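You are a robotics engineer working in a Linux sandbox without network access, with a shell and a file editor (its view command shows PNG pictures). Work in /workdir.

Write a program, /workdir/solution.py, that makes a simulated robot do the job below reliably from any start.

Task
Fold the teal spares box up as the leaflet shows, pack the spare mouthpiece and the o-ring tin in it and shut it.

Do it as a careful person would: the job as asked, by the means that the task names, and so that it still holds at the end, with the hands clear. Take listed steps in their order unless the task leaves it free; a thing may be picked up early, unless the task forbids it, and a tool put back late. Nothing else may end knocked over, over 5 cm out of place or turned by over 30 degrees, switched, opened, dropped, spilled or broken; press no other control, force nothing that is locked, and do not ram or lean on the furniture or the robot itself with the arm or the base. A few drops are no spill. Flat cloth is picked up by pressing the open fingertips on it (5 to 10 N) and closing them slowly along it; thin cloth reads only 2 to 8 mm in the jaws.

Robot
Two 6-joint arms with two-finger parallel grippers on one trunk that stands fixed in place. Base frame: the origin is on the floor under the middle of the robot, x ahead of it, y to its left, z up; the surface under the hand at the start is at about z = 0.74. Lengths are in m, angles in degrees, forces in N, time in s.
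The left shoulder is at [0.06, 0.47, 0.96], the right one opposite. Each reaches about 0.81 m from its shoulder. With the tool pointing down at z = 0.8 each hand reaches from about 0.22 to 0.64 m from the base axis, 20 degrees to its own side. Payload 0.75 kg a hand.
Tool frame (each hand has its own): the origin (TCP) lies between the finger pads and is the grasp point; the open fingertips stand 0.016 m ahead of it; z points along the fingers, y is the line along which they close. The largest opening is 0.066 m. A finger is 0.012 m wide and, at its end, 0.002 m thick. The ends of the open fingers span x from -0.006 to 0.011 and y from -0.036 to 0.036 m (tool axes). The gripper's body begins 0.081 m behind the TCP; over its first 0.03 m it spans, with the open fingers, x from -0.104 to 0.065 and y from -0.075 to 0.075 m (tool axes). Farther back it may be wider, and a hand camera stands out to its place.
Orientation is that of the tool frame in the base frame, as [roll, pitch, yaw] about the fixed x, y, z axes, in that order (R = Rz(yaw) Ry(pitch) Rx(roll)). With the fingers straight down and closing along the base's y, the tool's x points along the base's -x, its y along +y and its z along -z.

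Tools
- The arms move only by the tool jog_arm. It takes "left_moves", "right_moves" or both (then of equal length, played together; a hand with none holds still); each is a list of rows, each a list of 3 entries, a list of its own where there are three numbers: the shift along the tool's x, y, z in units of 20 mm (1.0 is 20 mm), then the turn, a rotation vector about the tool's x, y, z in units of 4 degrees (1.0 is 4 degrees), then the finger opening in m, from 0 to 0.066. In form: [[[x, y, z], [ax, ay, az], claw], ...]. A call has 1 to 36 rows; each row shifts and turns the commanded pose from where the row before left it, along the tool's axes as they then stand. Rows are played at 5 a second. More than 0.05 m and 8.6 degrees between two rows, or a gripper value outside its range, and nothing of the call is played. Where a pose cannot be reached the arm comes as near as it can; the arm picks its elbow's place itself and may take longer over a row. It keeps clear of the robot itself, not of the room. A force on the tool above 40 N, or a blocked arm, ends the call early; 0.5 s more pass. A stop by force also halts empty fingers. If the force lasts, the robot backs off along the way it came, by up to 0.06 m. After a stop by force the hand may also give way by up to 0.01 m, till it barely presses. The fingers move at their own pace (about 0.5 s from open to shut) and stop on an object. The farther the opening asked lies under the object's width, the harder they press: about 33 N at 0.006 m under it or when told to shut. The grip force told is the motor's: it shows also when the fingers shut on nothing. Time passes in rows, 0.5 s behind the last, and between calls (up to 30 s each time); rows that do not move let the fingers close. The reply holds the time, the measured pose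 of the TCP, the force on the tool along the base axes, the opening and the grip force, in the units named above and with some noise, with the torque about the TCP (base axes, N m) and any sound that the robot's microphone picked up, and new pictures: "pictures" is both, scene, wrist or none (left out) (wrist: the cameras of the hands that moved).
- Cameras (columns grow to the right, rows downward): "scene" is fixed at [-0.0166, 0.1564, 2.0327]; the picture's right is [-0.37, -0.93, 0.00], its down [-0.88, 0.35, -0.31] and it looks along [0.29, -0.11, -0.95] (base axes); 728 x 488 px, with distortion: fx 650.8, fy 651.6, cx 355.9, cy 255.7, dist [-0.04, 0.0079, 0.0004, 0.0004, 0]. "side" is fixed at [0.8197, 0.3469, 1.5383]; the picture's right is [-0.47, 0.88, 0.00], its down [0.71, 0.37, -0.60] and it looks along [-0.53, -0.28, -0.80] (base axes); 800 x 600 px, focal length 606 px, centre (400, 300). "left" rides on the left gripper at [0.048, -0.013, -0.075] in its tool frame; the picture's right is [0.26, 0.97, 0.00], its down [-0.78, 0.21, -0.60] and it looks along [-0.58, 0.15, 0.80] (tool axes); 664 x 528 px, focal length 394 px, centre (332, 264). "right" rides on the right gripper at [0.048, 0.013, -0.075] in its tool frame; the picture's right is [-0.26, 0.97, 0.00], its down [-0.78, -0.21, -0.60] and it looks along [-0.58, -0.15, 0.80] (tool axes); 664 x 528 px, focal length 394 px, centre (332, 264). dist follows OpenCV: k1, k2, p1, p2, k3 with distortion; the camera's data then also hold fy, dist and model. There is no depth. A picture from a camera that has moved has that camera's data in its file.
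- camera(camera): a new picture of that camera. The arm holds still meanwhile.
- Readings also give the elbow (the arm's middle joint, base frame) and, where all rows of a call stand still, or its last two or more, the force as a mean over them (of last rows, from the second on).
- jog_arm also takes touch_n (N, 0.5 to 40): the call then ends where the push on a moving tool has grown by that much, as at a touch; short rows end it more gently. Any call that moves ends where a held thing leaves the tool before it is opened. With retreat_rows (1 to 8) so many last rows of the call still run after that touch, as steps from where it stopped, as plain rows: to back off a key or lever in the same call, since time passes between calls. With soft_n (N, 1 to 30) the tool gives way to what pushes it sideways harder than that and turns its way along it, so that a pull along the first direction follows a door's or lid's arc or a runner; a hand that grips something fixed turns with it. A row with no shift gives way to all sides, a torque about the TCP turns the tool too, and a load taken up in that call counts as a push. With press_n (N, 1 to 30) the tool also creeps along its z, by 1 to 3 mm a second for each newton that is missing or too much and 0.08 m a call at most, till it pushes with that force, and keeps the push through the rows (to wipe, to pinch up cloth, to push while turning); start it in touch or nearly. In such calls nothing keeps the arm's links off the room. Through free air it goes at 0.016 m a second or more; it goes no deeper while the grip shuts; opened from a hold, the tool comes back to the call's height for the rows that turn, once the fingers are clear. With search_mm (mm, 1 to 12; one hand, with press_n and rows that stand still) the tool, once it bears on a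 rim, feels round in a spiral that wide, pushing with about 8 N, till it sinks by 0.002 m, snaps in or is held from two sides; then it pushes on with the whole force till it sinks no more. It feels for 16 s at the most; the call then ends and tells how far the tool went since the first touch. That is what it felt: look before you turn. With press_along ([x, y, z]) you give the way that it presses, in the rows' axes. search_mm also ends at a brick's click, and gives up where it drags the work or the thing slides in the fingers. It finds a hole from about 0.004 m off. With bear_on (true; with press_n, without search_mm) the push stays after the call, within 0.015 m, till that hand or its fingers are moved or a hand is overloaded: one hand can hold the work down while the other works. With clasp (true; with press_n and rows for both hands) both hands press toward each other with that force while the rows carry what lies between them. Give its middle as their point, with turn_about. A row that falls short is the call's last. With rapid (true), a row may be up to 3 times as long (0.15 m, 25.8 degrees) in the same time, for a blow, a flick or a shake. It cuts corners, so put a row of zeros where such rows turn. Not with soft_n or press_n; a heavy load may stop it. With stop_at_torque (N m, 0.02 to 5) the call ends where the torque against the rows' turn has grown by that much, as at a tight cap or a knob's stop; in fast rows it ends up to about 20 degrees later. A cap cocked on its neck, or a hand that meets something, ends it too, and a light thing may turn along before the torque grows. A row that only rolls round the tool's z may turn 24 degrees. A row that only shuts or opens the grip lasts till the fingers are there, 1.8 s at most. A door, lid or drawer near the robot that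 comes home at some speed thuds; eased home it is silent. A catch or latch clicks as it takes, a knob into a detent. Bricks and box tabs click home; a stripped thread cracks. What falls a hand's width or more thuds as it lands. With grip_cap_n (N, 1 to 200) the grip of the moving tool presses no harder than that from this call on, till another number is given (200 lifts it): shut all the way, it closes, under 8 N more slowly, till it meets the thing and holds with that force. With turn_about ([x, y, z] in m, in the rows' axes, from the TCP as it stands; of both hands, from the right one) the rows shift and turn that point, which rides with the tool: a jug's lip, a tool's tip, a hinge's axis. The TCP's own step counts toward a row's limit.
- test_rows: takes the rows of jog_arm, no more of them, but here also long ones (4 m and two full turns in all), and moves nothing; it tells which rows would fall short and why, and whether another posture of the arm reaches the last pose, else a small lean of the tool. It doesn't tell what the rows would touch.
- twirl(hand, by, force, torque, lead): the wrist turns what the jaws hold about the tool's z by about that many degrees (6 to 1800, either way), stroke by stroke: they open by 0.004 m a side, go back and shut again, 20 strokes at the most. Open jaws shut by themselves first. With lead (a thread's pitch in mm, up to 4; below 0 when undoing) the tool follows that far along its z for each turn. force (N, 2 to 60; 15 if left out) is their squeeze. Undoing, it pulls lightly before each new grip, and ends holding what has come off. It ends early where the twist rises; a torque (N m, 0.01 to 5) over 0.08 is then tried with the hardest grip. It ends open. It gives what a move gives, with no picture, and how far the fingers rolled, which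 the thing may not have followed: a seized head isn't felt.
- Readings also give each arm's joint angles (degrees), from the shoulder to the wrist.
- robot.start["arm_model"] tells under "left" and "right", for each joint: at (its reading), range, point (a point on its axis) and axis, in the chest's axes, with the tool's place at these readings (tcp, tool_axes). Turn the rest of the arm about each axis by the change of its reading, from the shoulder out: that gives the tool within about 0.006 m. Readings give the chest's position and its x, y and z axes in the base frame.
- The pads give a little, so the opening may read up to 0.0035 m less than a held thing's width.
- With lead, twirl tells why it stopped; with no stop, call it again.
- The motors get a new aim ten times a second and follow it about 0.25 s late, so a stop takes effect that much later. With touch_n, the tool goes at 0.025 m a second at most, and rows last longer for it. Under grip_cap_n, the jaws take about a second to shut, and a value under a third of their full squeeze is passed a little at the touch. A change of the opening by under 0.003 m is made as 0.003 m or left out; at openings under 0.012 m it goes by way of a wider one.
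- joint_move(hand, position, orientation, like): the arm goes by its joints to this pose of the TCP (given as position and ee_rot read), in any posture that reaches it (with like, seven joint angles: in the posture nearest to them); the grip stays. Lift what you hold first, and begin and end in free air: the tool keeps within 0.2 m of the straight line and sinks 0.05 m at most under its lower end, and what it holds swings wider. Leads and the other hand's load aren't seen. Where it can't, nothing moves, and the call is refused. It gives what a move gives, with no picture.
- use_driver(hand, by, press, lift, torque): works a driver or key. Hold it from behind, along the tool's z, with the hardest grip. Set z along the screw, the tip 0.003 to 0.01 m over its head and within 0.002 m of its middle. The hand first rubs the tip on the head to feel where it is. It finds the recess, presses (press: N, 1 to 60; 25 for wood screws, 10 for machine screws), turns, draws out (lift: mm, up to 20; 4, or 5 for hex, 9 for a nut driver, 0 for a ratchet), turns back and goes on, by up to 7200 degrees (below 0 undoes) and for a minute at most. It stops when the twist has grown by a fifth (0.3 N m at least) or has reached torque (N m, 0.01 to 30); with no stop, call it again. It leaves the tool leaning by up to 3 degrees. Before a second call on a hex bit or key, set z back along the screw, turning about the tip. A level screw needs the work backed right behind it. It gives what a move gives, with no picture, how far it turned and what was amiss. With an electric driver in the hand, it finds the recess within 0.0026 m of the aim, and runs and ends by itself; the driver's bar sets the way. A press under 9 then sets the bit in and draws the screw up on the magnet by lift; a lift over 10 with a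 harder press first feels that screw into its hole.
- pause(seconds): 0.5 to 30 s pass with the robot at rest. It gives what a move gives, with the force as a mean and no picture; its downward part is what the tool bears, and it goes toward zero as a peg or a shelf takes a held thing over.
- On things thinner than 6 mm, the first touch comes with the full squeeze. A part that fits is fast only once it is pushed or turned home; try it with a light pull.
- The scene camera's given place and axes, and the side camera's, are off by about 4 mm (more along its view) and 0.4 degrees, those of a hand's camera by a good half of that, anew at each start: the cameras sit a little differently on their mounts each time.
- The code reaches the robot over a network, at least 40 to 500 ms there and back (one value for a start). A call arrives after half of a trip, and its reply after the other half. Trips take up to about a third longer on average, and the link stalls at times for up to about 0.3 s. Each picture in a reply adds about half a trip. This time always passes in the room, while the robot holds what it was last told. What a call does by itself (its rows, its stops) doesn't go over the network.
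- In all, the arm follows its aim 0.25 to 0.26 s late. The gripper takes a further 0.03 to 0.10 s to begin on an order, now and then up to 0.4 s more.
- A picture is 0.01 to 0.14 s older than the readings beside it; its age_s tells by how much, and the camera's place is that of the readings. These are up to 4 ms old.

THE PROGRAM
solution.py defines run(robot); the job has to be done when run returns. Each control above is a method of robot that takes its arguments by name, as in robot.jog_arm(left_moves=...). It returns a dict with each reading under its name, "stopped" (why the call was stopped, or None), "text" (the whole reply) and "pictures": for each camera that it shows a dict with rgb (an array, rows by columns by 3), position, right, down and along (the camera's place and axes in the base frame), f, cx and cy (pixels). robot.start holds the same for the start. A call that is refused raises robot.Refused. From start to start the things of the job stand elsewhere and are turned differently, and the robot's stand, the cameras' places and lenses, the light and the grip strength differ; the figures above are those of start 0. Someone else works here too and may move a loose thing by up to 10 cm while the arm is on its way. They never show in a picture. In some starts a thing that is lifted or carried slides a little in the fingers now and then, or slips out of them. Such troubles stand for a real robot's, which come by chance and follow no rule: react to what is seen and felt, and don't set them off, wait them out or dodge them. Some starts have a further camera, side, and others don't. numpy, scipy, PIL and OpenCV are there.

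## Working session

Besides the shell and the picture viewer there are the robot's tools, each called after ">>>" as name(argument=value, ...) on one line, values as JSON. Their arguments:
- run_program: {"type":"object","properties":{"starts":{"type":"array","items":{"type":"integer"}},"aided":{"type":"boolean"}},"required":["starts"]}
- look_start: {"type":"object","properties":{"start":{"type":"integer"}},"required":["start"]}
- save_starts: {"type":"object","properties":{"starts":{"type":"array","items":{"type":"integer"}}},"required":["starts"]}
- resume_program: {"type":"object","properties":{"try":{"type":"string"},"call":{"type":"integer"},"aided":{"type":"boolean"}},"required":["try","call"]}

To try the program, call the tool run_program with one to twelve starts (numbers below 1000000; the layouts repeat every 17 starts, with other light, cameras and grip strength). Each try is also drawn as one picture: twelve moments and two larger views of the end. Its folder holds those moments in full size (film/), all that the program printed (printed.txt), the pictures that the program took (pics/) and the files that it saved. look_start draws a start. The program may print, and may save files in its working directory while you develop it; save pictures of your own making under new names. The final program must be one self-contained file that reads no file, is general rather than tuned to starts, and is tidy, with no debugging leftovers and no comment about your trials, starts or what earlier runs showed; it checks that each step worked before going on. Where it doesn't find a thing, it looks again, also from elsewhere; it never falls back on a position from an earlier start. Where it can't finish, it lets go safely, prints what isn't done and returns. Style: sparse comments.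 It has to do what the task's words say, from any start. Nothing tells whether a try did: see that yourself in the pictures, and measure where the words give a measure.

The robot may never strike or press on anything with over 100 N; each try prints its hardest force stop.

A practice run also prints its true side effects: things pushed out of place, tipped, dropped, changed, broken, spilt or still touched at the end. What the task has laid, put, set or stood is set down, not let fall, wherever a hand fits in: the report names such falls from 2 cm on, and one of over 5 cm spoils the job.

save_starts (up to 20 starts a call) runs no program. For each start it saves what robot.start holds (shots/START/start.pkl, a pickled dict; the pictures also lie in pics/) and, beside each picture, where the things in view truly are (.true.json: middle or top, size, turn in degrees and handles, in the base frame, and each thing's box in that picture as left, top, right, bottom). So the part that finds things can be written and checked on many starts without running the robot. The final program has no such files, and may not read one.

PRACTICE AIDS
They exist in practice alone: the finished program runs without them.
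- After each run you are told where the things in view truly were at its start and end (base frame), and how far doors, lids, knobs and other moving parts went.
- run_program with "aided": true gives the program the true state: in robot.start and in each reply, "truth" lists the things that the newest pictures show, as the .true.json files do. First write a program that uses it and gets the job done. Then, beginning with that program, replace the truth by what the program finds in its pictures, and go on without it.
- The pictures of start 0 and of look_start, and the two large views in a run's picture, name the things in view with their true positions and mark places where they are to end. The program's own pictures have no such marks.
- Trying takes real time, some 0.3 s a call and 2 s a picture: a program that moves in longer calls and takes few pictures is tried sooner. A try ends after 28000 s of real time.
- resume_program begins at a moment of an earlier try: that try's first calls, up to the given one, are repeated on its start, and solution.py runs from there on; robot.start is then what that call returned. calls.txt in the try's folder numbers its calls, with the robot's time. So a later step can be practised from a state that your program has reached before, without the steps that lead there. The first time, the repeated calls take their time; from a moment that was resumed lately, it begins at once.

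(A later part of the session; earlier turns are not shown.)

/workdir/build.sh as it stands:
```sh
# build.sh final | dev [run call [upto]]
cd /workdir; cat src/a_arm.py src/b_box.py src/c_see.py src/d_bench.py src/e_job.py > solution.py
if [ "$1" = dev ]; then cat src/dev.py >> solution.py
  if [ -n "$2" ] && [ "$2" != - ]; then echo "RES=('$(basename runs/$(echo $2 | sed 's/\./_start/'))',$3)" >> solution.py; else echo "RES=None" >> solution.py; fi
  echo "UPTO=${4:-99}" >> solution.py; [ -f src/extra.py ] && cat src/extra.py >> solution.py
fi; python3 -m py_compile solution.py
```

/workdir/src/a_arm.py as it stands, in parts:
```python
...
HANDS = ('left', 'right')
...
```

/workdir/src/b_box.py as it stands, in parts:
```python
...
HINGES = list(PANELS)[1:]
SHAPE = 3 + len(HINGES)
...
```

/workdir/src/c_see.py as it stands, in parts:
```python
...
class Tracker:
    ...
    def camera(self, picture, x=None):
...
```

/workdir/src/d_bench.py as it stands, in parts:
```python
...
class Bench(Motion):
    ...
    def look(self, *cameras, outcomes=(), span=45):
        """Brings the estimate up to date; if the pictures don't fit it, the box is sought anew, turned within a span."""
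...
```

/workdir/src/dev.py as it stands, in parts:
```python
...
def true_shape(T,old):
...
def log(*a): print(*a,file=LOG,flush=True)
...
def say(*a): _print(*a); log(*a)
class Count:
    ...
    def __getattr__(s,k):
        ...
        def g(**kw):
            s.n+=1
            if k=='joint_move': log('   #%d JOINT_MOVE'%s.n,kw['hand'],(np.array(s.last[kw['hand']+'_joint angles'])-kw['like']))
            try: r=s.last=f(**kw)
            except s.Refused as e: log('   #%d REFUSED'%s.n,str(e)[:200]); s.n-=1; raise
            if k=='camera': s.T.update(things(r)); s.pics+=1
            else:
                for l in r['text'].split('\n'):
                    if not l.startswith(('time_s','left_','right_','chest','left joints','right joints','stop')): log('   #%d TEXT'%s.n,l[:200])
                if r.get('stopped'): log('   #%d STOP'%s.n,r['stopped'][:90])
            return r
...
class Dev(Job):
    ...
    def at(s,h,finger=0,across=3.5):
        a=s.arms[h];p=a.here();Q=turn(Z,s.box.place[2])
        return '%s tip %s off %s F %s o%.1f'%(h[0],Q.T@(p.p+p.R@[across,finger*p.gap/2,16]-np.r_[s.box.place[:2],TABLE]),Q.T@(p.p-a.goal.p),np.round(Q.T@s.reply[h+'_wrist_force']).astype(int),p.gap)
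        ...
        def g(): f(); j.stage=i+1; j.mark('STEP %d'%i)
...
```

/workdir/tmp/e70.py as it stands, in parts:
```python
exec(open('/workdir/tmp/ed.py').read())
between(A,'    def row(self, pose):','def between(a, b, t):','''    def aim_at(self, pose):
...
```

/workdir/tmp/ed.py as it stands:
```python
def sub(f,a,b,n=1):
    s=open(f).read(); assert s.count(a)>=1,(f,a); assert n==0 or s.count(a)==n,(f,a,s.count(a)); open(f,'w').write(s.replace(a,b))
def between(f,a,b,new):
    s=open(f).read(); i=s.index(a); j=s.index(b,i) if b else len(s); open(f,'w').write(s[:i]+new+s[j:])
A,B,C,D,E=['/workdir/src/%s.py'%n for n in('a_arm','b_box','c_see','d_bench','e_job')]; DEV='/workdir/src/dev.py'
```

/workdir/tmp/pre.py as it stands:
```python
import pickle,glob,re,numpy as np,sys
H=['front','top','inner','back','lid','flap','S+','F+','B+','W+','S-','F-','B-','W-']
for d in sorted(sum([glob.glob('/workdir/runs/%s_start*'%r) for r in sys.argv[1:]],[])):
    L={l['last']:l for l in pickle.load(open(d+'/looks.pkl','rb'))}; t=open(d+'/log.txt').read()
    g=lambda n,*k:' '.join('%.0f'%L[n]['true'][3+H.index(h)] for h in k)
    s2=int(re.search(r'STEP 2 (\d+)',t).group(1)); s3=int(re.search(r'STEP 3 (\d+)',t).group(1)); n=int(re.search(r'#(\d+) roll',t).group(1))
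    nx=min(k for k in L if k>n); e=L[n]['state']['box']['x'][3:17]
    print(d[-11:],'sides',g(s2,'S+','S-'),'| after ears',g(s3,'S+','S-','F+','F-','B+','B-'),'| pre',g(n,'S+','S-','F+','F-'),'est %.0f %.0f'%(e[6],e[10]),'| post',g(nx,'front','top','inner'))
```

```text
truly, at the end (base frame, m): teal spares box middle [0.348, -0.009, 0.741], turned -1.0 degrees; spare mouthpiece middle [0.32, -0.005, 0.751], turned 90.0 degrees; teal spares box inside top [0.348, -0.007, 0.742], turned -1.0 degrees; o-ring tin middle [0.381, -0.007, 0.75], turned -68.0 degrees; teal spares box wall top middle [0.346, -0.066, 0.795], turned to 90.8 degrees (shut 90.0, open 0.0); teal spares box front wall middle [0.346, -0.069, 0.768], turned to 89.5 degrees (shut 90.0, open 0.0); teal spares box inner wall middle [0.346, -0.063, 0.768], turned to 88.4 degrees (shut 90.0, open 0.0); teal spares box lid flap middle [0.347, -0.06, 0.77], turned to 86.5 degrees (shut 90.0, open 0.0); teal spares box right front ear middle [0.398, -0.067, 0.768], turned to 89.6 degrees (shut 90.0, open 0.0); teal spares box left front ear middle [0.294, -0.065, 0.768], turned to 89.6 degrees (shut 90.0, open 0.0); teal spares box lid middle [0.348, -0.003, 0.794], turned to 93.4 degrees (shut 90.0, open 0.0); teal spares box right lid wing middle [0.425, -0.008, 0.774], turned to 89.4 degrees (shut 90.0, open 0.0); teal spares box left lid wing middle [0.27, -0.004, 0.774], turned to 90.2 degrees (shut 90.0, open 0.0); teal spares box right side middle [0.429, -0.011, 0.768], turned to 89.8 degrees (shut 90.0, open 0.0); teal spares box left side middle [0.266, -0.007, 0.768], turned to 89.5 degrees (shut 90.0, open 0.0); teal spares box back wall middle [0.349, 0.052, 0.768], turned to 87.8 degrees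 (shut 90.0, open 0.0)
truly, parts that move: teal spares box left back ear turns from 90 (shut) to 0 (open) degrees: 0 at the start, -24.5 to 150.2 on the way, 89.5 at the end; teal spares box left lid wing turns from 90 (shut) to 0 (open) degrees: 0 at the start, 0 to 152.5 on the way, 90.2 at the end; teal spares box left front ear turns from 90 (shut) to 0 (open) degrees: -0 at the start, -24.6 to 150.2 on the way, 89.6 at the end; teal spares box front wall turns from 90 (shut) to 0 (open) degrees: -0 at the start, -0.7 to 90.5 on the way, 89.5 at the end; teal spares box wall top turns from 90 (shut) to 0 (open) degrees: -0 at the start, -0.9 to 99.2 on the way, 90.8 at the end; teal spares box left side turns from 90 (shut) to 0 (open) degrees: -0 at the start, -0 to 147.9 on the way, 89.5 at the end; teal spares box inner wall turns from 90 (shut) to 0 (open) degrees: -0 at the start, -1.1 to 106.6 on the way, 88.4 at the end; teal spares box back wall turns from 90 (shut) to 0 (open) degrees: -0 at the start, -2.2 to 90.5 on the way, 87.8 at the end
The box is folded, packed and shut.
retries: ['fold a side wall x2', 'slide the blank into reach x2', 'latch the front wall x2', 'raise the back wall x3'] calls 522 pics 136 real 1699s cpu 75s 10:04:34

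start 28: the program ran to its end; ended at 1051 s after 471 calls; force stops 0; side effects: none; picture: runs/070_start28/film.png
truly, at the start (base frame, m): teal spares box middle [0.389, -0.123, 0.741], turned -1.0 degrees; spare mouthpiece middle [0.337, 0.202, 0.749], turned -10.0 degrees; teal spares box inside top [0.389, -0.122, 0.742], turned -1.0 degrees; o-ring tin middle [0.366, -0.351, 0.748], turned -72.0 degrees; teal spares box left lid wing middle [0.293, 0.051, 0.741], turned to 0.0 degrees (shut 90.0, open 0.0); teal spares box inner wall middle [0.387, -0.268, 0.741], turned to -0.0 degrees (shut 90.0, open 0.0); teal spares box wall top middle [0.388, -0.239, 0.741], turned to -0.0 degrees (shut 90.0, open 0.0); teal spares box left back ear middle [0.282, -0.036, 0.741], turned to 0.0 degrees (shut 90.0, open 0.0); teal spares box front wall middle [0.388, -0.21, 0.741], turned to -0.0 degrees (shut 90.0, open 0.0); teal spares box lid middle [0.391, 0.047, 0.741], turned to -0.0 degrees (shut 90.0, open 0.0); teal spares box left front ear middle [0.28, -0.208, 0.741], turned to -0.0 degrees (shut 90.0, open 0.0); teal spares box lid flap middle [0.392, 0.126, 0.741], turned to -0.0 degrees (shut 90.0, open 0.0); teal spares box back wall middle [0.39, -0.036, 0.741], turned to -0.0 degrees (shut 90.0, open 0.0); teal spares box right front ear middle [0.496, -0.211, 0.741], turned to -0.0 degrees (shut 90.0, open 0.0); teal spares box left side middle [0.281, -0.122, 0.741], turned to -0.0 degrees (shut 90.0, open 0.0); teal spares box right lid wing middle [0.488, 0.049, 0.741], turned to 0.0 degrees (shut 90.0, open 0.0)
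truly, at the end (base frame, m): teal spares box middle [0.347, -0.008, 0.741], turned -1.0 degrees; spare mouthpiece middle [0.322, -0.005, 0.751], turned 90.0 degrees; teal spares box inside top [0.347, -0.007, 0.742], turned -1.0 degrees; o-ring tin middle [0.381, -0.009, 0.75], turned -74.0 degrees; teal spares box wall top middle [0.346, -0.066, 0.795], turned to 91.8 degrees (shut 90.0, open 0.0); teal spares box front wall middle [0.346, -0.068, 0.768], turned to 89.5 degrees (shut 90.0, open 0.0); teal spares box inner wall middle [0.346, -0.063, 0.768], turned to 87.4 degrees (shut 90.0, open 0.0); teal spares box lid flap middle [0.346, -0.06, 0.77], turned to 86.8 degrees (shut 90.0, open 0.0); teal spares box right front ear middle [0.398, -0.067, 0.768], turned to 89.6 degrees (shut 90.0, open 0.0); teal spares box left front ear middle [0.294, -0.065, 0.768], turned to 89.6 degrees (shut 90.0, open 0.0); teal spares box lid middle [0.347, -0.003, 0.794], turned to 93.1 degrees (shut 90.0, open 0.0); teal spares box right lid wing middle [0.425, -0.007, 0.774], turned to 89.9 degrees (shut 90.0, open 0.0); teal spares box right side middle [0.428, -0.01, 0.768], turned to 89.5 degrees (shut 90.0, open 0.0); teal spares box left lid wing middle [0.27, -0.004, 0.774], turned to 90.4 degrees (shut 90.0, open 0.0); teal spares box left side middle [0.266, -0.007, 0.768], turned to 90.0 degrees (shut 90.0, open 0.0); teal spares box back wall middle [0.348, 0.052, 0.768], turned to 87.8 degrees (shut 90.0, open 0.0)
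truly, parts that move: teal spares box left lid wing turns from 90 (shut) to 0 (open) degrees: 0 at the start, 0 to 152.8 on the way, 90.4 at the end; teal spares box inner wall turns from 90 (shut) to 0 (open) degrees: -0 at the start, -0 to 107.5 on the way, 87.4 at the end; teal spares box wall top turns from 90 (shut) to 0 (open) degrees: -0 at the start, -0.8 to 100.6 on the way, 91.8 at the end; teal spares box left back ear turns from 90 (shut) to 0 (open) degrees: 0 at the start, -29.3 to 150.1 on the way, 89.5 at the end; teal spares box front wall turns from 90 (shut) to 0 (open) degrees: -0 at the start, -2.8 to 90.5 on the way, 89.5 at the end; teal spares box lid turns from 90 (shut) to 0 (open) degrees: -0 at the start, -0.5 to 93.1 on the way, 93.1 at the end; teal spares box left front ear turns from 90 (shut) to 0 (open) degrees: -0 at the start, -29.3 to 149.7 on the way, 89.6 at the end; teal spares box lid flap turns from 90 (shut) to 0 (open) degrees: -0 at the start, -17.1 to 119.1 on the way, 86.8 at the end
The box is folded, packed and shut.
retries: ['slide the blank into reach x2', 'latch the front wall x2'] calls 471 pics 124 real 1609s cpu 68s 10:04:30

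start 29: the program ran to its end; ended at 1014 s after 456 calls; force stops 0; side effects: none; picture: runs/070_start29/film.png
truly, at the start (base frame, m): teal spares box middle [0.297, -0.043, 0.741], turned 15.0 degrees; spare mouthpiece middle [0.33, 0.246, 0.749], turned 24.0 degrees; teal spares box inside top [0.297, -0.042, 0.742], turned 15.0 degrees; o-ring tin middle [0.354, -0.313, 0.748], turned -114.0 degrees; teal spares box right lid wing middle [0.348, 0.149, 0.741], turned to 0.0 degrees (shut 90.0, open 0.0); teal spares box right back ear middle [0.38, 0.067, 0.741], turned to 0.0 degrees (shut 90.0, open 0.0); teal spares box lid middle [0.255, 0.121, 0.741], turned to -0.0 degrees (shut 90.0, open 0.0); teal spares box back wall middle [0.276, 0.041, 0.741], turned to -0.0 degrees (shut 90.0, open 0.0); teal spares box lid flap middle [0.235, 0.198, 0.741], turned to -0.0 degrees (shut 90.0, open 0.0); teal spares box inner wall middle [0.334, -0.183, 0.741], turned to -0.0 degrees (shut 90.0, open 0.0); teal spares box right side middle [0.402, -0.016, 0.741], turned to -0.0 degrees (shut 90.0, open 0.0); teal spares box wall top middle [0.326, -0.155, 0.741], turned to -0.0 degrees (shut 90.0, open 0.0); teal spares box left lid wing middle [0.16, 0.1, 0.741], turned to 0.0 degrees (shut 90.0, open 0.0); teal spares box front wall middle [0.319, -0.127, 0.741], turned to -0.0 degrees (shut 90.0, open 0.0); teal spares box left back ear middle [0.172, 0.013, 0.741], turned to 0.0 degrees (shut 90.0, open 0.0); teal spares box right front ear middle [0.423, -0.1, 0.741], turned to -0.0 degrees (shut 90.0, open 0.0)
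truly, at the end (base frame, m): teal spares box middle [0.356, -0.013, 0.741], turned -1.0 degrees; spare mouthpiece middle [0.33, -0.011, 0.751], turned 90.0 degrees; teal spares box inside top [0.356, -0.012, 0.742], turned -1.0 degrees; o-ring tin middle [0.388, -0.01, 0.75], turned -116.0 degrees; teal spares box wall top middle [0.354, -0.07, 0.795], turned to 90.4 degrees (shut 90.0, open 0.0); teal spares box front wall middle [0.354, -0.073, 0.768], turned to 89.5 degrees (shut 90.0, open 0.0); teal spares box inner wall middle [0.354, -0.067, 0.768], turned to 88.8 degrees (shut 90.0, open 0.0); teal spares box lid flap middle [0.354, -0.064, 0.77], turned to 86.8 degrees (shut 90.0, open 0.0); teal spares box right front ear middle [0.406, -0.071, 0.768], turned to 89.6 degrees (shut 90.0, open 0.0); teal spares box left front ear middle [0.303, -0.069, 0.768], turned to 89.6 degrees (shut 90.0, open 0.0); teal spares box lid middle [0.356, -0.007, 0.794], turned to 93.1 degrees (shut 90.0, open 0.0); teal spares box right lid wing middle [0.433, -0.012, 0.774], turned to 89.9 degrees (shut 90.0, open 0.0); teal spares box right side middle [0.437, -0.015, 0.768], turned to 89.7 degrees (shut 90.0, open 0.0); teal spares box left lid wing middle [0.278, -0.008, 0.774], turned to 90.6 degrees (shut 90.0, open 0.0); teal spares box left side middle [0.275, -0.011, 0.768], turned to 90.0 degrees (shut 90.0, open 0.0); teal spares box back wall middle [0.357, 0.048, 0.768], turned to 87.8 degrees (shut 90.0, open 0.0)
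truly, parts that move: teal spares box right lid wing turns from 90 (shut) to 0 (open) degrees: 0 at the start, 0 to 151.7 on the way, 89.9 at the end; teal spares box right back ear turns from 90 (shut) to 0 (open) degrees: 0 at the start, -19.2 to 150.5 on the way, 89.5 at the end; teal spares box lid turns from 90 (shut) to 0 (open) degrees: -0 at the start, -0.4 to 93.1 on the way, 93.1 at the end; teal spares box back wall turns from 90 (shut) to 0 (open) degrees: -0 at the start, -0.8 to 90.5 on the way, 87.8 at the end; teal spares box lid flap turns from 90 (shut) to 0 (open) degrees: -0 at the start, -16.9 to 118.3 on the way, 86.8 at the end; teal spares box inner wall turns from 90 (shut) to 0 (open) degrees: -0 at the start, -0 to 106.5 on the way, 88.8 at the end; teal spares box right side turns from 90 (shut) to 0 (open) degrees: -0 at the start, -0 to 146.2 on the way, 89.7 at the end; teal spares box wall top turns from 90 (shut) to 0 (open) degrees: -0 at the start, -0.7 to 101.6 on the way, 90.4 at the end
The box is folded, packed and shut.
retries: ['latch the front wall x2'] calls 456 pics 120 real 1547s cpu 68s 10:03:47

start 30: the program ran to its end; ended at 1126 s after 577 calls; force stops 0; side effects: none; picture: runs/070_start30/film.png
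truly, at the start (base frame, m): teal spares box middle [0.41, -0.109, 0.741], turned 21.0 degrees; spare mouthpiece middle [0.427, 0.206, 0.749], turned 29.0 degrees; teal spares box inside top [0.41, -0.108, 0.742], turned 21.0 degrees; o-ring tin middle [0.426, -0.336, 0.748], turned -95.0 degrees; teal spares box lid middle [0.351, 0.05, 0.741], turned to -0.0 degrees (shut 90.0, open 0.0); teal spares box lid flap middle [0.323, 0.123, 0.741], turned to -0.0 degrees (shut 90.0, open 0.0); teal spares box back wall middle [0.38, -0.028, 0.741], turned to -0.0 degrees (shut 90.0, open 0.0); teal spares box right lid wing middle [0.441, 0.087, 0.741], turned to 0.0 degrees (shut 90.0, open 0.0); teal spares box left lid wing middle [0.258, 0.018, 0.741], turned to 0.0 degrees (shut 90.0, open 0.0); teal spares box right back ear middle [0.481, 0.009, 0.741], turned to 0.0 degrees (shut 90.0, open 0.0); teal spares box left back ear middle [0.279, -0.067, 0.741], turned to 0.0 degrees (shut 90.0, open 0.0); teal spares box left front ear middle [0.34, -0.228, 0.741], turned to -0.0 degrees (shut 90.0, open 0.0); teal spares box right side middle [0.512, -0.071, 0.741], turned to -0.0 degrees (shut 90.0, open 0.0); teal spares box left side middle [0.309, -0.147, 0.741], turned to -0.0 degrees (shut 90.0, open 0.0); teal spares box front wall middle [0.441, -0.191, 0.741], turned to -0.0 degrees (shut 90.0, open 0.0); teal spares box wall top middle [0.451, -0.218, 0.741], turned to -0.0 degrees (shut 90.0, open 0.0)
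truly, at the end (base frame, m): teal spares box middle [0.358, -0.007, 0.741], turned -1.0 degrees; spare mouthpiece middle [0.326, -0.005, 0.751], turned -92.0 degrees; teal spares box inside top [0.358, -0.006, 0.742], turned -1.0 degrees; o-ring tin middle [0.395, -0.004, 0.75], turned -97.0 degrees; teal spares box wall top middle [0.357, -0.064, 0.795], turned to 90.2 degrees (shut 90.0, open 0.0); teal spares box front wall middle [0.357, -0.067, 0.768], turned to 89.5 degrees (shut 90.0, open 0.0); teal spares box lid flap middle [0.357, -0.058, 0.771], turned to 87.2 degrees (shut 90.0, open 0.0); teal spares box inner wall middle [0.357, -0.062, 0.768], turned to 89.0 degrees (shut 90.0, open 0.0); teal spares box right front ear middle [0.409, -0.065, 0.768], turned to 89.6 degrees (shut 90.0, open 0.0); teal spares box left front ear middle [0.305, -0.063, 0.768], turned to 89.6 degrees (shut 90.0, open 0.0); teal spares box lid middle [0.358, -0.001, 0.795], turned to 92.7 degrees (shut 90.0, open 0.0); teal spares box right lid wing middle [0.434, -0.006, 0.775], turned to 93.6 degrees (shut 90.0, open 0.0); teal spares box right side middle [0.439, -0.008, 0.768], turned to 89.5 degrees (shut 90.0, open 0.0); teal spares box left lid wing middle [0.28, -0.003, 0.774], turned to 90.5 degrees (shut 90.0, open 0.0); teal spares box left side middle [0.276, -0.006, 0.768], turned to 89.9 degrees (shut 90.0, open 0.0); teal spares box back wall middle [0.358, 0.054, 0.768], turned to 87.8 degrees (shut 90.0, open 0.0)
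truly, parts that move: teal spares box lid turns from 90 (shut) to 0 (open) degrees: -0 at the start, -0.5 to 92.9 on the way, 92.7 at the end; teal spares box lid flap turns from 90 (shut) to 0 (open) degrees: -0 at the start, -18.4 to 123.1 on the way, 87.2 at the end; teal spares box back wall turns from 90 (shut) to 0 (open) degrees: -0 at the start, -1.7 to 90.4 on the way, 87.8 at the end; teal spares box right lid wing turns from 90 (shut) to 0 (open) degrees: 0 at the start, -0.1 to 157 on the way, 93.6 at the end; teal spares box left lid wing turns from 90 (shut) to 0 (open) degrees: 0 at the start, 0 to 152.9 on the way, 90.5 at the end; teal spares box right back ear turns from 90 (shut) to 0 (open) degrees: 0 at the start, -20.4 to 150.3 on the way, 89.5 at the end; teal spares box left back ear turns from 90 (shut) to 0 (open) degrees: 0 at the start, -36.7 to 150.3 on the way, 89.5 at the end; teal spares box left front ear turns from 90 (shut) to 0 (open) degrees: -0 at the start, -36.8 to 149.7 on the way, 89.6 at the end
pack the mouthpiece: the mouthpiece was missed
pack the mouthpiece: stopped in row 1 (left hand): the held thing left the tool; the commanded pose is now the measured one
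The box is folded, packed and shut.
retries: ['slide the blank into reach x3', 'latch the front wall x2', 'raise the back wall x2', 'fold a wing x3', 'pack the mouthpiece x3'] calls 577 pics 153 real 1949s cpu 101s 10:03:18

start 32: the program ran to its end; ended at 981 s after 491 calls; force stops 0; side effects: none; picture: runs/070_start32/film.png
truly, at the start (base frame, m): teal spares box middle [0.435, -0.048, 0.741], turned 20.0 degrees; spare mouthpiece middle [0.43, 0.289, 0.749], turned -27.0 degrees; teal spares box inside top [0.435, -0.047, 0.742], turned 20.0 degrees; o-ring tin middle [0.47, -0.265, 0.748], turned -90.0 degrees; teal spares box lid middle [0.376, 0.111, 0.741], turned to -0.0 degrees (shut 90.0, open 0.0); teal spares box left lid wing middle [0.284, 0.08, 0.741], turned to 0.0 degrees (shut 90.0, open 0.0); teal spares box lid flap middle [0.349, 0.185, 0.741], turned to -0.0 degrees (shut 90.0, open 0.0); teal spares box back wall middle [0.405, 0.033, 0.741], turned to -0.0 degrees (shut 90.0, open 0.0); teal spares box left back ear middle [0.304, -0.005, 0.741], turned to 0.0 degrees (shut 90.0, open 0.0); teal spares box right lid wing middle [0.466, 0.148, 0.741], turned to 0.0 degrees (shut 90.0, open 0.0); teal spares box right back ear middle [0.506, 0.07, 0.741], turned to 0.0 degrees (shut 90.0, open 0.0); teal spares box left front ear middle [0.364, -0.167, 0.741], turned to -0.0 degrees (shut 90.0, open 0.0); teal spares box left side middle [0.334, -0.086, 0.741], turned to -0.0 degrees (shut 90.0, open 0.0); teal spares box front wall middle [0.465, -0.13, 0.741], turned to -0.0 degrees (shut 90.0, open 0.0); teal spares box right side middle [0.536, -0.011, 0.741], turned to -0.0 degrees (shut 90.0, open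 0.0); teal spares box wall top middle [0.475, -0.157, 0.741], turned to -0.0 degrees (shut 90.0, open 0.0)
truly, at the end (base frame, m): teal spares box middle [0.352, -0.01, 0.741], turned -1.0 degrees; teal spares box inside top [0.352, -0.008, 0.742], turned -1.0 degrees; o-ring tin middle [0.391, -0.008, 0.75], turned -91.0 degrees; teal spares box wall top middle [0.351, -0.067, 0.795], turned to 90.4 degrees (shut 90.0, open 0.0); teal spares box front wall middle [0.351, -0.069, 0.768], turned to 89.5 degrees (shut 90.0, open 0.0); teal spares box inner wall middle [0.351, -0.064, 0.768], turned to 88.8 degrees (shut 90.0, open 0.0); teal spares box lid flap middle [0.351, -0.061, 0.77], turned to 86.6 degrees (shut 90.0, open 0.0); teal spares box right front ear middle [0.403, -0.068, 0.768], turned to 89.6 degrees (shut 90.0, open 0.0); teal spares box left front ear middle [0.299, -0.066, 0.768], turned to 89.6 degrees (shut 90.0, open 0.0); teal spares box lid middle [0.352, -0.004, 0.794], turned to 93.3 degrees (shut 90.0, open 0.0); teal spares box right lid wing middle [0.429, -0.008, 0.774], turned to 89.2 degrees (shut 90.0, open 0.0); teal spares box left lid wing middle [0.274, -0.005, 0.774], turned to 90.1 degrees (shut 90.0, open 0.0); teal spares box right side middle [0.433, -0.011, 0.768], turned to 89.5 degrees (shut 90.0, open 0.0); teal spares box left side middle [0.271, -0.008, 0.768], turned to 89.9 degrees (shut 90.0, open 0.0); teal spares box back wall middle [0.353, 0.051, 0.768], turned to 87.8 degrees (shut 90.0, open 0.0); teal spares box right back ear middle [0.405, 0.047, 0.768], turned to 89.5 degrees (shut 90.0, open 0.0)
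truly, parts that move: teal spares box lid turns from 90 (shut) to 0 (open) degrees: -0 at the start, -0.4 to 93.3 on the way, 93.3 at the end; teal spares box left lid wing turns from 90 (shut) to 0 (open) degrees: 0 at the start, 0 to 152.1 on the way, 90.1 at the end; teal spares box lid flap turns from 90 (shut) to 0 (open) degrees: -0 at the start, -17.8 to 119.7 on the way, 86.6 at the end; teal spares box back wall turns from 90 (shut) to 0 (open) degrees: -0 at the start, -1.1 to 90.5 on the way, 87.8 at the end; teal spares box left back ear turns from 90 (shut) to 0 (open) degrees: 0 at the start, -27.7 to 150.1 on the way, 89.5 at the end; teal spares box right lid wing turns from 90 (shut) to 0 (open) degrees: 0 at the start, 0 to 150.7 on the way, 89.2 at the end; teal spares box right back ear turns from 90 (shut) to 0 (open) degrees: 0 at the start, -19.5 to 150.5 on the way, 89.5 at the end; teal spares box left front ear turns from 90 (shut) to 0 (open) degrees: -0 at the start, -27.7 to 150.1 on the way, 89.6 at the end
The box is folded, packed and shut.
retries: ['slide the blank into reach x2', 'latch the front wall x2', 'raise the back wall x2'] calls 491 pics 131 real 1574s cpu 83s 10:03:50
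```

```bash
cd /workdir; cp -r src old/src_070; cut -c1-200 runs/070_start25/log.txt | tail -42
```

```text
#319 spot mouthpiece scene [455.8 328.9  94. ] e[ 0.8  2.9 -1. ] 
#320 spot tin scene None  MISSED [0.324, -0.279, 0.748]
#324 slide r [350 -11 3.8] e(-2.9 0.9 -1.5) W-3 n2 71/13
#333 get_under_lid l [347 -39 1.0] e(-2.3 0.4 -0.5) n1 53/0
#345 get_under_lid ls [349 -42 -0.0] e(-1.5 1.5 -0.4) BW10 LID8 FL2 W-0(+2) n2 298/7
#359 > ls [346 29 0.8] e(-0.9 0.3 -0.2) BW45 LID26 B+90 B-89 W-2 n3 267/15
MARK raise the back wall 359
#364 fold l [346 29 0.8] e(-0.2 1.0 -0.8) n1 92/2
#373 > ls [347 29 0.3] e(-1.1 -0.1 -0.5) FL-1 W+91~7 n3 223/5
MARK fold a wing 373
#378 fold l [348 29 0.2] e(-1.8 -0.6 -0.2) W+91~7 W-0 n3 144/36
#387 > ls [349 31 -0.3] e(-1.2 -0.6 -0.3) LID22(+2) FL0(-1) W+95~7 W-89~8 n3 233/13
MARK fold a wing 387
#392 pinch_flap l [349 31 -0.3] e(-0.5 -0.7 -0.4) W+89 W-89~8 n1 154/1
#403 > ls [349 32 -0.0] e(-0.9 0.1 -0.7) BW26(-1) LID25 FL57 W-89~8 n3 170/17
MARK fold the flap 403
#413 > lrs [348 -9 -0.0] e(-1.0 0.3 -0.3) n1 531/95
MARK slide the box into reach 413
MARK STEP 5 413
#417 put_in lr [348 -9 -0.0] e(-1.4 0.2 -0.3) n3 396/83
#420 spot mouthpiece left [453.9 328.8  94. ] e[-1.1  2.8 -1. ] 
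#422 spot mouthpiece left [453.7 328.7  94. ] e[-1.3  2.7 -1. ] 
#434 spot mouthpiece left [319.1  -8.3 182. ] e[ 0.1 -1.3  1. ] 
#436 > ls [349 -10 0.1] e(-0.9 -0.3 -0.3) FL59 n1 245/34
MARK pack the mouthpiece 436
MARK STEP 6 437
#441 put_in lr [349 -10 0.1] e(-1.5 0.5 -0.2) FL57(+1) B-87 n1 398/79
#444 spot tin right [ 323. -277.    0.] e[-1.  2.  0.] 
#446 spot tin right [ 320. -278.    0.] e[-4.  1.  0.] 
#458 spot tin right [381.   -5.8   0. ] e[-4.   1.2  0. ] 
#460 > rs [349 -10 0.1] e(-1.3 -0.1 -0.2) W-92 n1 176/27
MARK pack the tin 460
MARK STEP 7 461
#466 shut lr [349 -10 0.1] e(-0.6 -0.6 -0.2) W-90(+2) n1 198/33
#482 > lrs [350 -11 0.3] e(-1.1 -0.1 -0.2) BW51(-2) LID47(+3) W+90(-22) n16 450/97
#487 shut lr [350 -11 0.3] e(-0.3 -0.6 0.1) W+90(-22) W-90(+2) n1 190/32
#503 > lrs [354 -8 -1.0] e(-1.2 -0.2 -0.1) LID47(+3) W+90(-22) B-89(-2) W-90(+2) n12 457/111
#508 shut lr [354 -8 -1.0] e(0.0 -0.3 0.2) LID47(+2) W+90(-22) W-90(+2) n1 189/29
#524 > lrs [353 -6 -1.5] e(-0.6 -0.6 -0.2) LID50(+2) W+89(-20) B-87 W-89(+2) n4 450/75
#529 shut lr [353 -6 -1.5] e(-0.1 -0.3 -0.1) W+89(-20) W-89(+2) n1 183/31
#545 > lrs [353 -10 -2.2] e(-0.7 0.2 -0.1) LID50(+2) W+89(-19) W-89(+2) n12 442/123
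retries: ['slide the blank into reach x3', 'latch the front wall x2', 'shut the lid x4'] calls 551 pics 145 real 1834s cpu 108s 10:03:48
```

View /workdir/runs/070_start25/film.png

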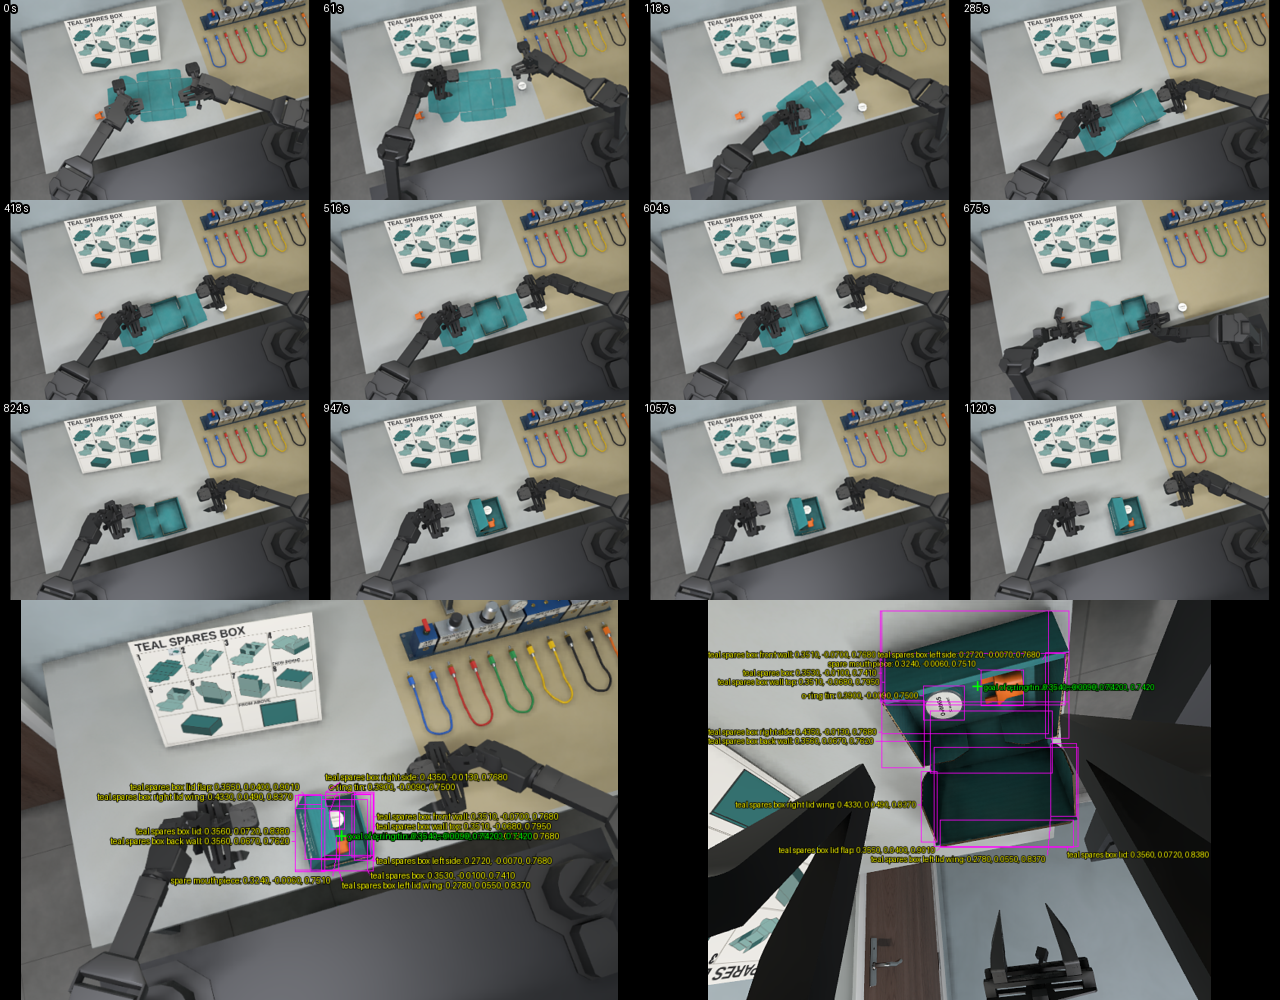

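```bash
cd /workdir && echo == 18; grep -B6 -A8 "STOP" runs/070_start18/log.txt | cut -c1-200; echo == 30; sed -n '/STEP 4/,$p' runs/070_start30/log.txt | cut -c1-170; echo == 24; sed -n '/STEP 2/,/MARK fold an ear/p' runs/070_start24/log.txt | cut -c1-170
```

```text
== 18
   #228 TEXT head pan, tilt: [4.0, 51.2]
#229 fold l [344 -13 4.0] e(2.7 -1.1 -0.1) S+89(+2) B+88(+2) n1 77/2
   #230 TEXT head pan, tilt: [4.0, 51.2]
   #231 TEXT head pan, tilt: [4.0, 51.2]
   #232 TEXT head pan, tilt: [4.0, 51.2]
   #233 TEXT head pan, tilt: [4.0, 51.2]
   #233 STOP stopped in row 2 (right hand): the force on the tool passed its limit at 40 N (the reading
#233 FAILED fold an ear stopped in row 2 (right hand): the force on the tool passed its limit at 40 N (the readings are from after the stop); the commanded pose is now the measured one
   #234 TEXT head pan, tilt: [4.0, 51.2]
   #235 TEXT head pan, tilt: [4.0, 51.2]
   #236 TEXT head pan, tilt: [4.0, 51.2]
   #237 TEXT head pan, tilt: [4.0, 51.2]
   #238 TEXT head pan, tilt: [4.0, 51.2]
   #239 TEXT head pan, tilt: [4.0, 51.2]
   #240 TEXT head pan, tilt: [4.0, 51.2]
== 30
MARK STEP 4 316
#317 spot mouthpiece scene None  MISSED [0.394, 0.327, 0.749]
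#318 spot tin scene None  MISSED [0.426, -0.336, 0.748]
#322 slide r [352 -4 4.6] e(-7.9 -0.3 -1.2) n2 68/13
#331 get_under_lid l [355 -38 -0.3] e(-5.9 -0.7 -0.1) n1 55/0
#343 get_under_lid ls [357 -41 -0.9] e(-6.9 -0.1 -0.4) F-90 n2 300/19
#346 > ls [357 -41 -0.8] e(-6.9 -0.4 -0.5) B+88(+3) n3 280/15
#352 get_under_lid l [359 -40 -1.3] e(-7.9 -1.5 -0.2) B+88(+3) n1 55/0
#364 get_under_lid ls [361 -41 -1.8] e(-7.4 -0.5 -0.6) BW10 LID8 FL2 B+88(+4) n2 333/24
#378 > ls [355 30 0.4] e(-6.9 -1.7 -0.4) BW44(-1) LID30(+1) FL0 B+89 n3 288/34
MARK raise the back wall 378
#383 fold l [355 30 0.3] e(-6.7 -1.8 -0.5) n1 23/3
#392 > ls [355 30 0.6] e(-7.2 -1.8 -0.3) W+81 n9 244/55
#397 fold l [355 30 0.6] e(-6.9 -1.5 -0.3) W+90(-9) n1 138/18
#406 > ls [355 29 0.8] e(-7.0 -2.0 -0.3) BW42 FL-1 W+81 n13 240/47
#411 fold l [355 29 0.8] e(-6.5 -1.5 -0.7) W+94(-13) n1 108/12
#420 > ls [355 29 1.0] e(-7.1 -1.9 -0.4) LID25(+2) FL0(-1) W+86~3 n13 238/57
MARK fold a wing 420
#425 fold l [356 28 1.0] e(-6.8 -1.5 -0.5) W+85~3 n1 126/14
#434 > ls [357 28 0.4] e(-7.2 -1.6 -0.4) FL-7(+4) W+86~3 W-90~8 n9 209/92
MARK fold a wing 434
#439 pinch_flap l [358 28 0.3] e(-7.6 -1.7 -0.5) FL-7(+3) W+94 W-90~8 n1 148/11
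#450 > ls [358 28 -0.0] e(-8.2 -1.6 -0.4) WT91(-1) BW22 LID28(-2) FL58(+3) W-90~8 n13 118/36
MARK fold the flap 450
#460 > lrs [357 -9 -0.8] e(-7.8 -1.5 -0.5) FL58(+2) n7 517/132
MARK slide the box into reach 460
MARK STEP 5 460
#464 put_in lr [357 -9 -0.8] e(-8.7 -1.0 -0.4) n1 441/61
#467 spot mouthpiece left [386.6 328.3 118. ] e[-7.4  1.3 -1. ] 
#469 spot mouthpiece left [387.  328.4 118. ] e[-7.   1.4 -1. ] 
#471 FAILED pack the mouthpiece the mouthpiece was missed
#483 > lrs [357 -9 -0.8] e(-7.7 -1.6 -0.3) n7 517/116
#487 put_in lr [357 -9 -0.8] e(-8.0 -1.3 -0.3) n1 440/65
#490 spot mouthpiece left [353.9 268.8 -14. ] e[  -6.1    3.8 -140. ] 
#492 spot mouthpiece left [352.1 265.  126. ] e[-7.9  0.   0. ] 
   #494 STOP stopped in row 1 (left hand): the held thing left the tool; the commanded pose is now the 
#494 FAILED pack the mouthpiece stopped in row 1 (left hand): the held thing left the tool; the commanded pose is now the measured one
   #504 JOINT_MOVE left [-0.2  0.4  0.  -0.2 -0.3  0.4  0. ]
   #505 JOINT_MOVE right [-0.2  0.2  0.   0.1  0.3  0.2 -0.4]
#508 > lrs [357 -9 -0.8] e(-7.3 -1.7 -0.3) S+89(+2) n7 521/122
#512 put_in lr [357 -9 -0.8] e(-7.7 -1.7 -0.3) S+89(+2) n1 429/61
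#515 spot mouthpiece left [391.  253.7 242. ] e[-7.  -3.3 -1. ] 
#517 spot mouthpiece left [391.7 253.7 242. ] e[-6.3 -3.3 -1. ] 
#529 spot mouthpiece left [318.4  -7.3  -2. ] e[-7.6 -0.3 -1. ] 
#531 > ls [357 -9 -0.7] e(-7.7 -1.2 -0.3) BW17(+2) LID26(-1) W+96 n3 153/38
MARK pack the mouthpiece 531
MARK STEP 6 532
#536 put_in lr [357 -9 -0.7] e(-7.6 -1.2 -0.2) FL57(+3) S+89(+2) W+94(+1) n1 500/55
#539 spot tin right [ 417. -337.    0.] e[-9. -1.  0.] 
#541 spot tin right [ 416. -334.    0.] e[-10.   2.   0.] 
#553 spot tin right [383.4  -5.6   0. ] e[-11.6  -0.6   0. ] 
#555 > rs [357 -9 -0.7] e(-2.0 -1.7 0.0) FL57(+3) S+89(+2) W-92 n7 141/57
MARK pack the tin 555
MARK STEP 7 556
#561 shut lr [357 -9 -0.7] e(-2.1 -1.2 0.1) LID26(-2) FL57(+2) S+89(+2) n3 188/54
#577 > lrs [358 -7 -0.7] e(-4.3 -0.5 -0.4) BW88(+2) LID93(-5) FL87(-18)~8 W+94(+2) W-90(+2) n4 644/96
MARK shut the lid 577
MARK STEP 8 577
retries: ['slide the blank into reach x3', 'latch the front wall x2', 'raise the back wall x2', 'fold a wing x3', 'pack the mouthpiece x3'] calls 577 pics 153 real 1949s 
== 24
MARK STEP 2 158
#162 stage s [382 -14 20.5] e(-0.2 -0.2 -0.3) n1 123/4
#171 > lrs [359 -11 11.8] e(-0.9 -0.1 -0.3) n5 523/30
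#175 stage s [359 -11 11.8] e(-1.0 0.1 -0.3) n1 137/1
#184 > lrs [357 -10 9.0] e(-1.7 -0.2 -0.4) n5 528/29
#188 stage s [357 -10 9.0] e(-1.8 -0.1 -0.4) S+87 n1 127/1
#197 > lrs [345 -12 6.2] e(-1.5 0.0 -0.4) n5 523/24
#201 stage s [345 -12 6.2] e(-1.7 -0.1 -0.4) n1 134/1
#210 > lrs [347 -11 2.8] e(-1.7 0.3 -0.4) n5 550/30
MARK slide the blank into reach 210
#214 fold r [347 -11 2.8] e(-1.2 0.2 -0.5) n1 140/12
#227 > lrs [348 -11 3.1] e(-1.8 0.1 -0.5) S+88 F+88 n7 529/34
MARK fold an ear 227
```

```bash
cd /workdir && python3 tmp/pre.py 070; for s in 18 20 26 27; do echo == $s; sed -n '/MARK lift a side/,/STEP 2/p' runs/070_start$s/log.txt | grep '> lrs' | cut -c1-150; done; echo; for d in runs/070_*; do echo $d $(grep -c JOINT_MOVE $d/log.txt) $(grep -c 'FAIL ' $d/log.txt); done
```

```text
070_start17 sides 88 89 | after ears 89 90 89 88 88 88 | pre 88 90 89 88 est 89 90 | post 90 87 92
070_start18 sides 89 88 | after ears 91 90 88 87 88 87 | pre 88 89 88 87 est 91 90 | post 90 87 92
070_start20 sides 90 89 | after ears 91 90 88 88 87 88 | pre 89 89 88 88 est 90 90 | post 90 88 91
070_start22 sides 88 88 | after ears 90 89 88 88 88 88 | pre 88 89 88 88 est 89 90 | post 90 88 91
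070_start24 sides 88 89 | after ears 89 90 88 88 88 88 | pre 88 90 88 88 est 89 90 | post 90 87 92
070_start25 sides 88 88 | after ears 89 89 88 88 88 87 | pre 88 89 88 88 est 88 89 | post 90 87 92
070_start26 sides 90 88 | after ears 91 89 88 87 88 87 | pre 90 88 88 87 est 91 89 | post 90 87 92
070_start27 sides 90 88 | after ears 92 89 88 87 88 88 | pre 90 89 88 87 est 90 89 | post 90 88 92
070_start28 sides 88 89 | after ears 89 90 88 88 88 88 | pre 88 90 88 88 est 89 90 | post 90 86 94
070_start29 sides 88 90 | after ears 89 91 89 88 88 88 | pre 88 90 89 88 est 88 91 | post 90 88 92
070_start30 sides 88 90 | after ears 89 91 89 88 88 88 | pre 88 90 89 88 est 88 91 | post 90 87 92
070_start32 sides 87 89 | after ears 89 91 88 88 88 88 | pre 88 90 88 88 est 88 91 | post 90 87 92
== 18
#116 > lrs [338 -13 24.2] e(1.8 0.0 0.1) S+87 F+-4 B+-4 B-0~4 W-0~4 n4 488/29
#130 > lrs [339 -12 24.4] e(2.1 0.0 -0.1) S+89 F+-8 B+-8 B-0~4 W-0~4 n8 515/31
#159 > lrs [338 -14 24.0] e(3.0 -0.0 0.1) S-88 F--10 B--10(-1) W-0~3 n8 554/29
== 20
#120 > lrs [374 -14 25.5] e(1.1 -1.7 -0.2) n1 568/4
#135 > lrs [374 -14 25.4] e(1.2 -1.5 -0.1) S+87 F+-4 B+-4 n4 488/16
#149 > lrs [375 -13 25.5] e(1.5 -1.6 -0.0) S+90 F+-10(+1) B+-10 S-2 n8 500/23
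#178 > lrs [374 -15 25.4] e(1.8 -1.5 -0.0) S+90 S-89 F--11 B--10(-1) n8 420/53
== 26
#116 > lrs [340 -14 22.8] e(1.2 0.7 0.0) S+87 F+-4 B+-4 W-0~4 n4 466/29
#130 > lrs [341 -14 22.9] e(1.6 1.1 -0.1) S+90 F+-12 B+-12 W-0~4 n8 470/40
#159 > lrs [340 -17 22.5] e(1.6 1.5 0.1) S-88 F--9 B--9 W-0~4 n8 469/36
== 27
#116 > lrs [379 -12 23.2] e(0.6 -0.5 -0.1) S+87 F+-5 B+-5 n4 436/19
#130 > lrs [380 -11 23.2] e(0.9 -0.3 -0.0) S+90 F+-12 B+-12 n8 421/26
#159 > lrs [378 -13 23.0] e(1.0 -0.5 -0.1) S-88 F--9 B--9 n8 398/29

runs/070_start17 2 0
runs/070_start18 4 0
runs/070_start20 3 0
runs/070_start22 2 0
runs/070_start24 2 0
runs/070_start25 2 0
runs/070_start26 2 0
runs/070_start27 2 0
runs/070_start28 2 0
runs/070_start29 2 0
runs/070_start30 4 0
runs/070_start32 3 0
```

```bash
cd /workdir && cat > tmp/e71.py <<'EOF'
exec(open('/workdir/tmp/ed.py').read())
sub(DEV,"'right joints','stop')): log(","'right joints','stop','head')): log(")
sub(DEV,"                if r.get('stopped'): log(","""                F=[np.linalg.norm(r[h+'_wrist_force']) for h in HANDS]
                if max(F)>27: log('   #%d FORCE'%s.n,sys._getframe(3).f_code.co_name,np.array(r['left_wrist_force']),np.array(r['right_wrist_force']))
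                if r.get('stopped'): log(""")
EOF
python3 tmp/e71.py
cat > src/extra.py <<'EOF'
_go=Dev.go
def go(s,*a,**k):
    _go(s,*a,**k)
    if sys._getframe(1).f_code.co_name=='shut':
        s.robot.T={}
        for c in ('scene','right'): s.robot.camera(camera=c)
        t=true_shape(s.robot.T,s.box.x[:SHAPE]); g=lambda h:t[3+HINGES.index(h)]
        say('#%d'%s.robot.n,t[:3],'B%.0f L%.0f F%.0f W%.0f %.0f'%tuple(g(h) for h in('back','lid','flap','wing+','wing-')),'|',s.at('left',-1),'|',s.at('right'))
Dev.go=go
def until(s,what,done,act,outcomes=(),tries=3):
    s.look(*act(),'scene',outcomes=[{},*outcomes]); say(s.box.x[:SHAPE]); say({h:a.error for h,a in s.arms.items()})
Dev.until=until
EOF
sh build.sh dev 070.25 461; ls runs/070_start25/film; grep -n "" runs/070_start18/calls.txt | sed -n 226,236p
```

```text
00_0s.png
01_61s.png
02_118s.png
03_285s.png
04_418s.png
05_516s.png
06_604s.png
07_675s.png
08_824s.png
09_947s.png
10_1057s.png
11_1120s.png
226:226 494.7 s jog_arm
227:227 500.1 s jog_arm
228:228 501.4 s jog_arm
229:229 501.6 s camera
230:230 503.1 s jog_arm
231:231 504.7 s jog_arm
232:232 506.0 s jog_arm
233:233 507.1 s jog_arm
234:234 508.1 s jog_arm
235:235 509.6 s jog_arm
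236:236 510.9 s jog_arm
```

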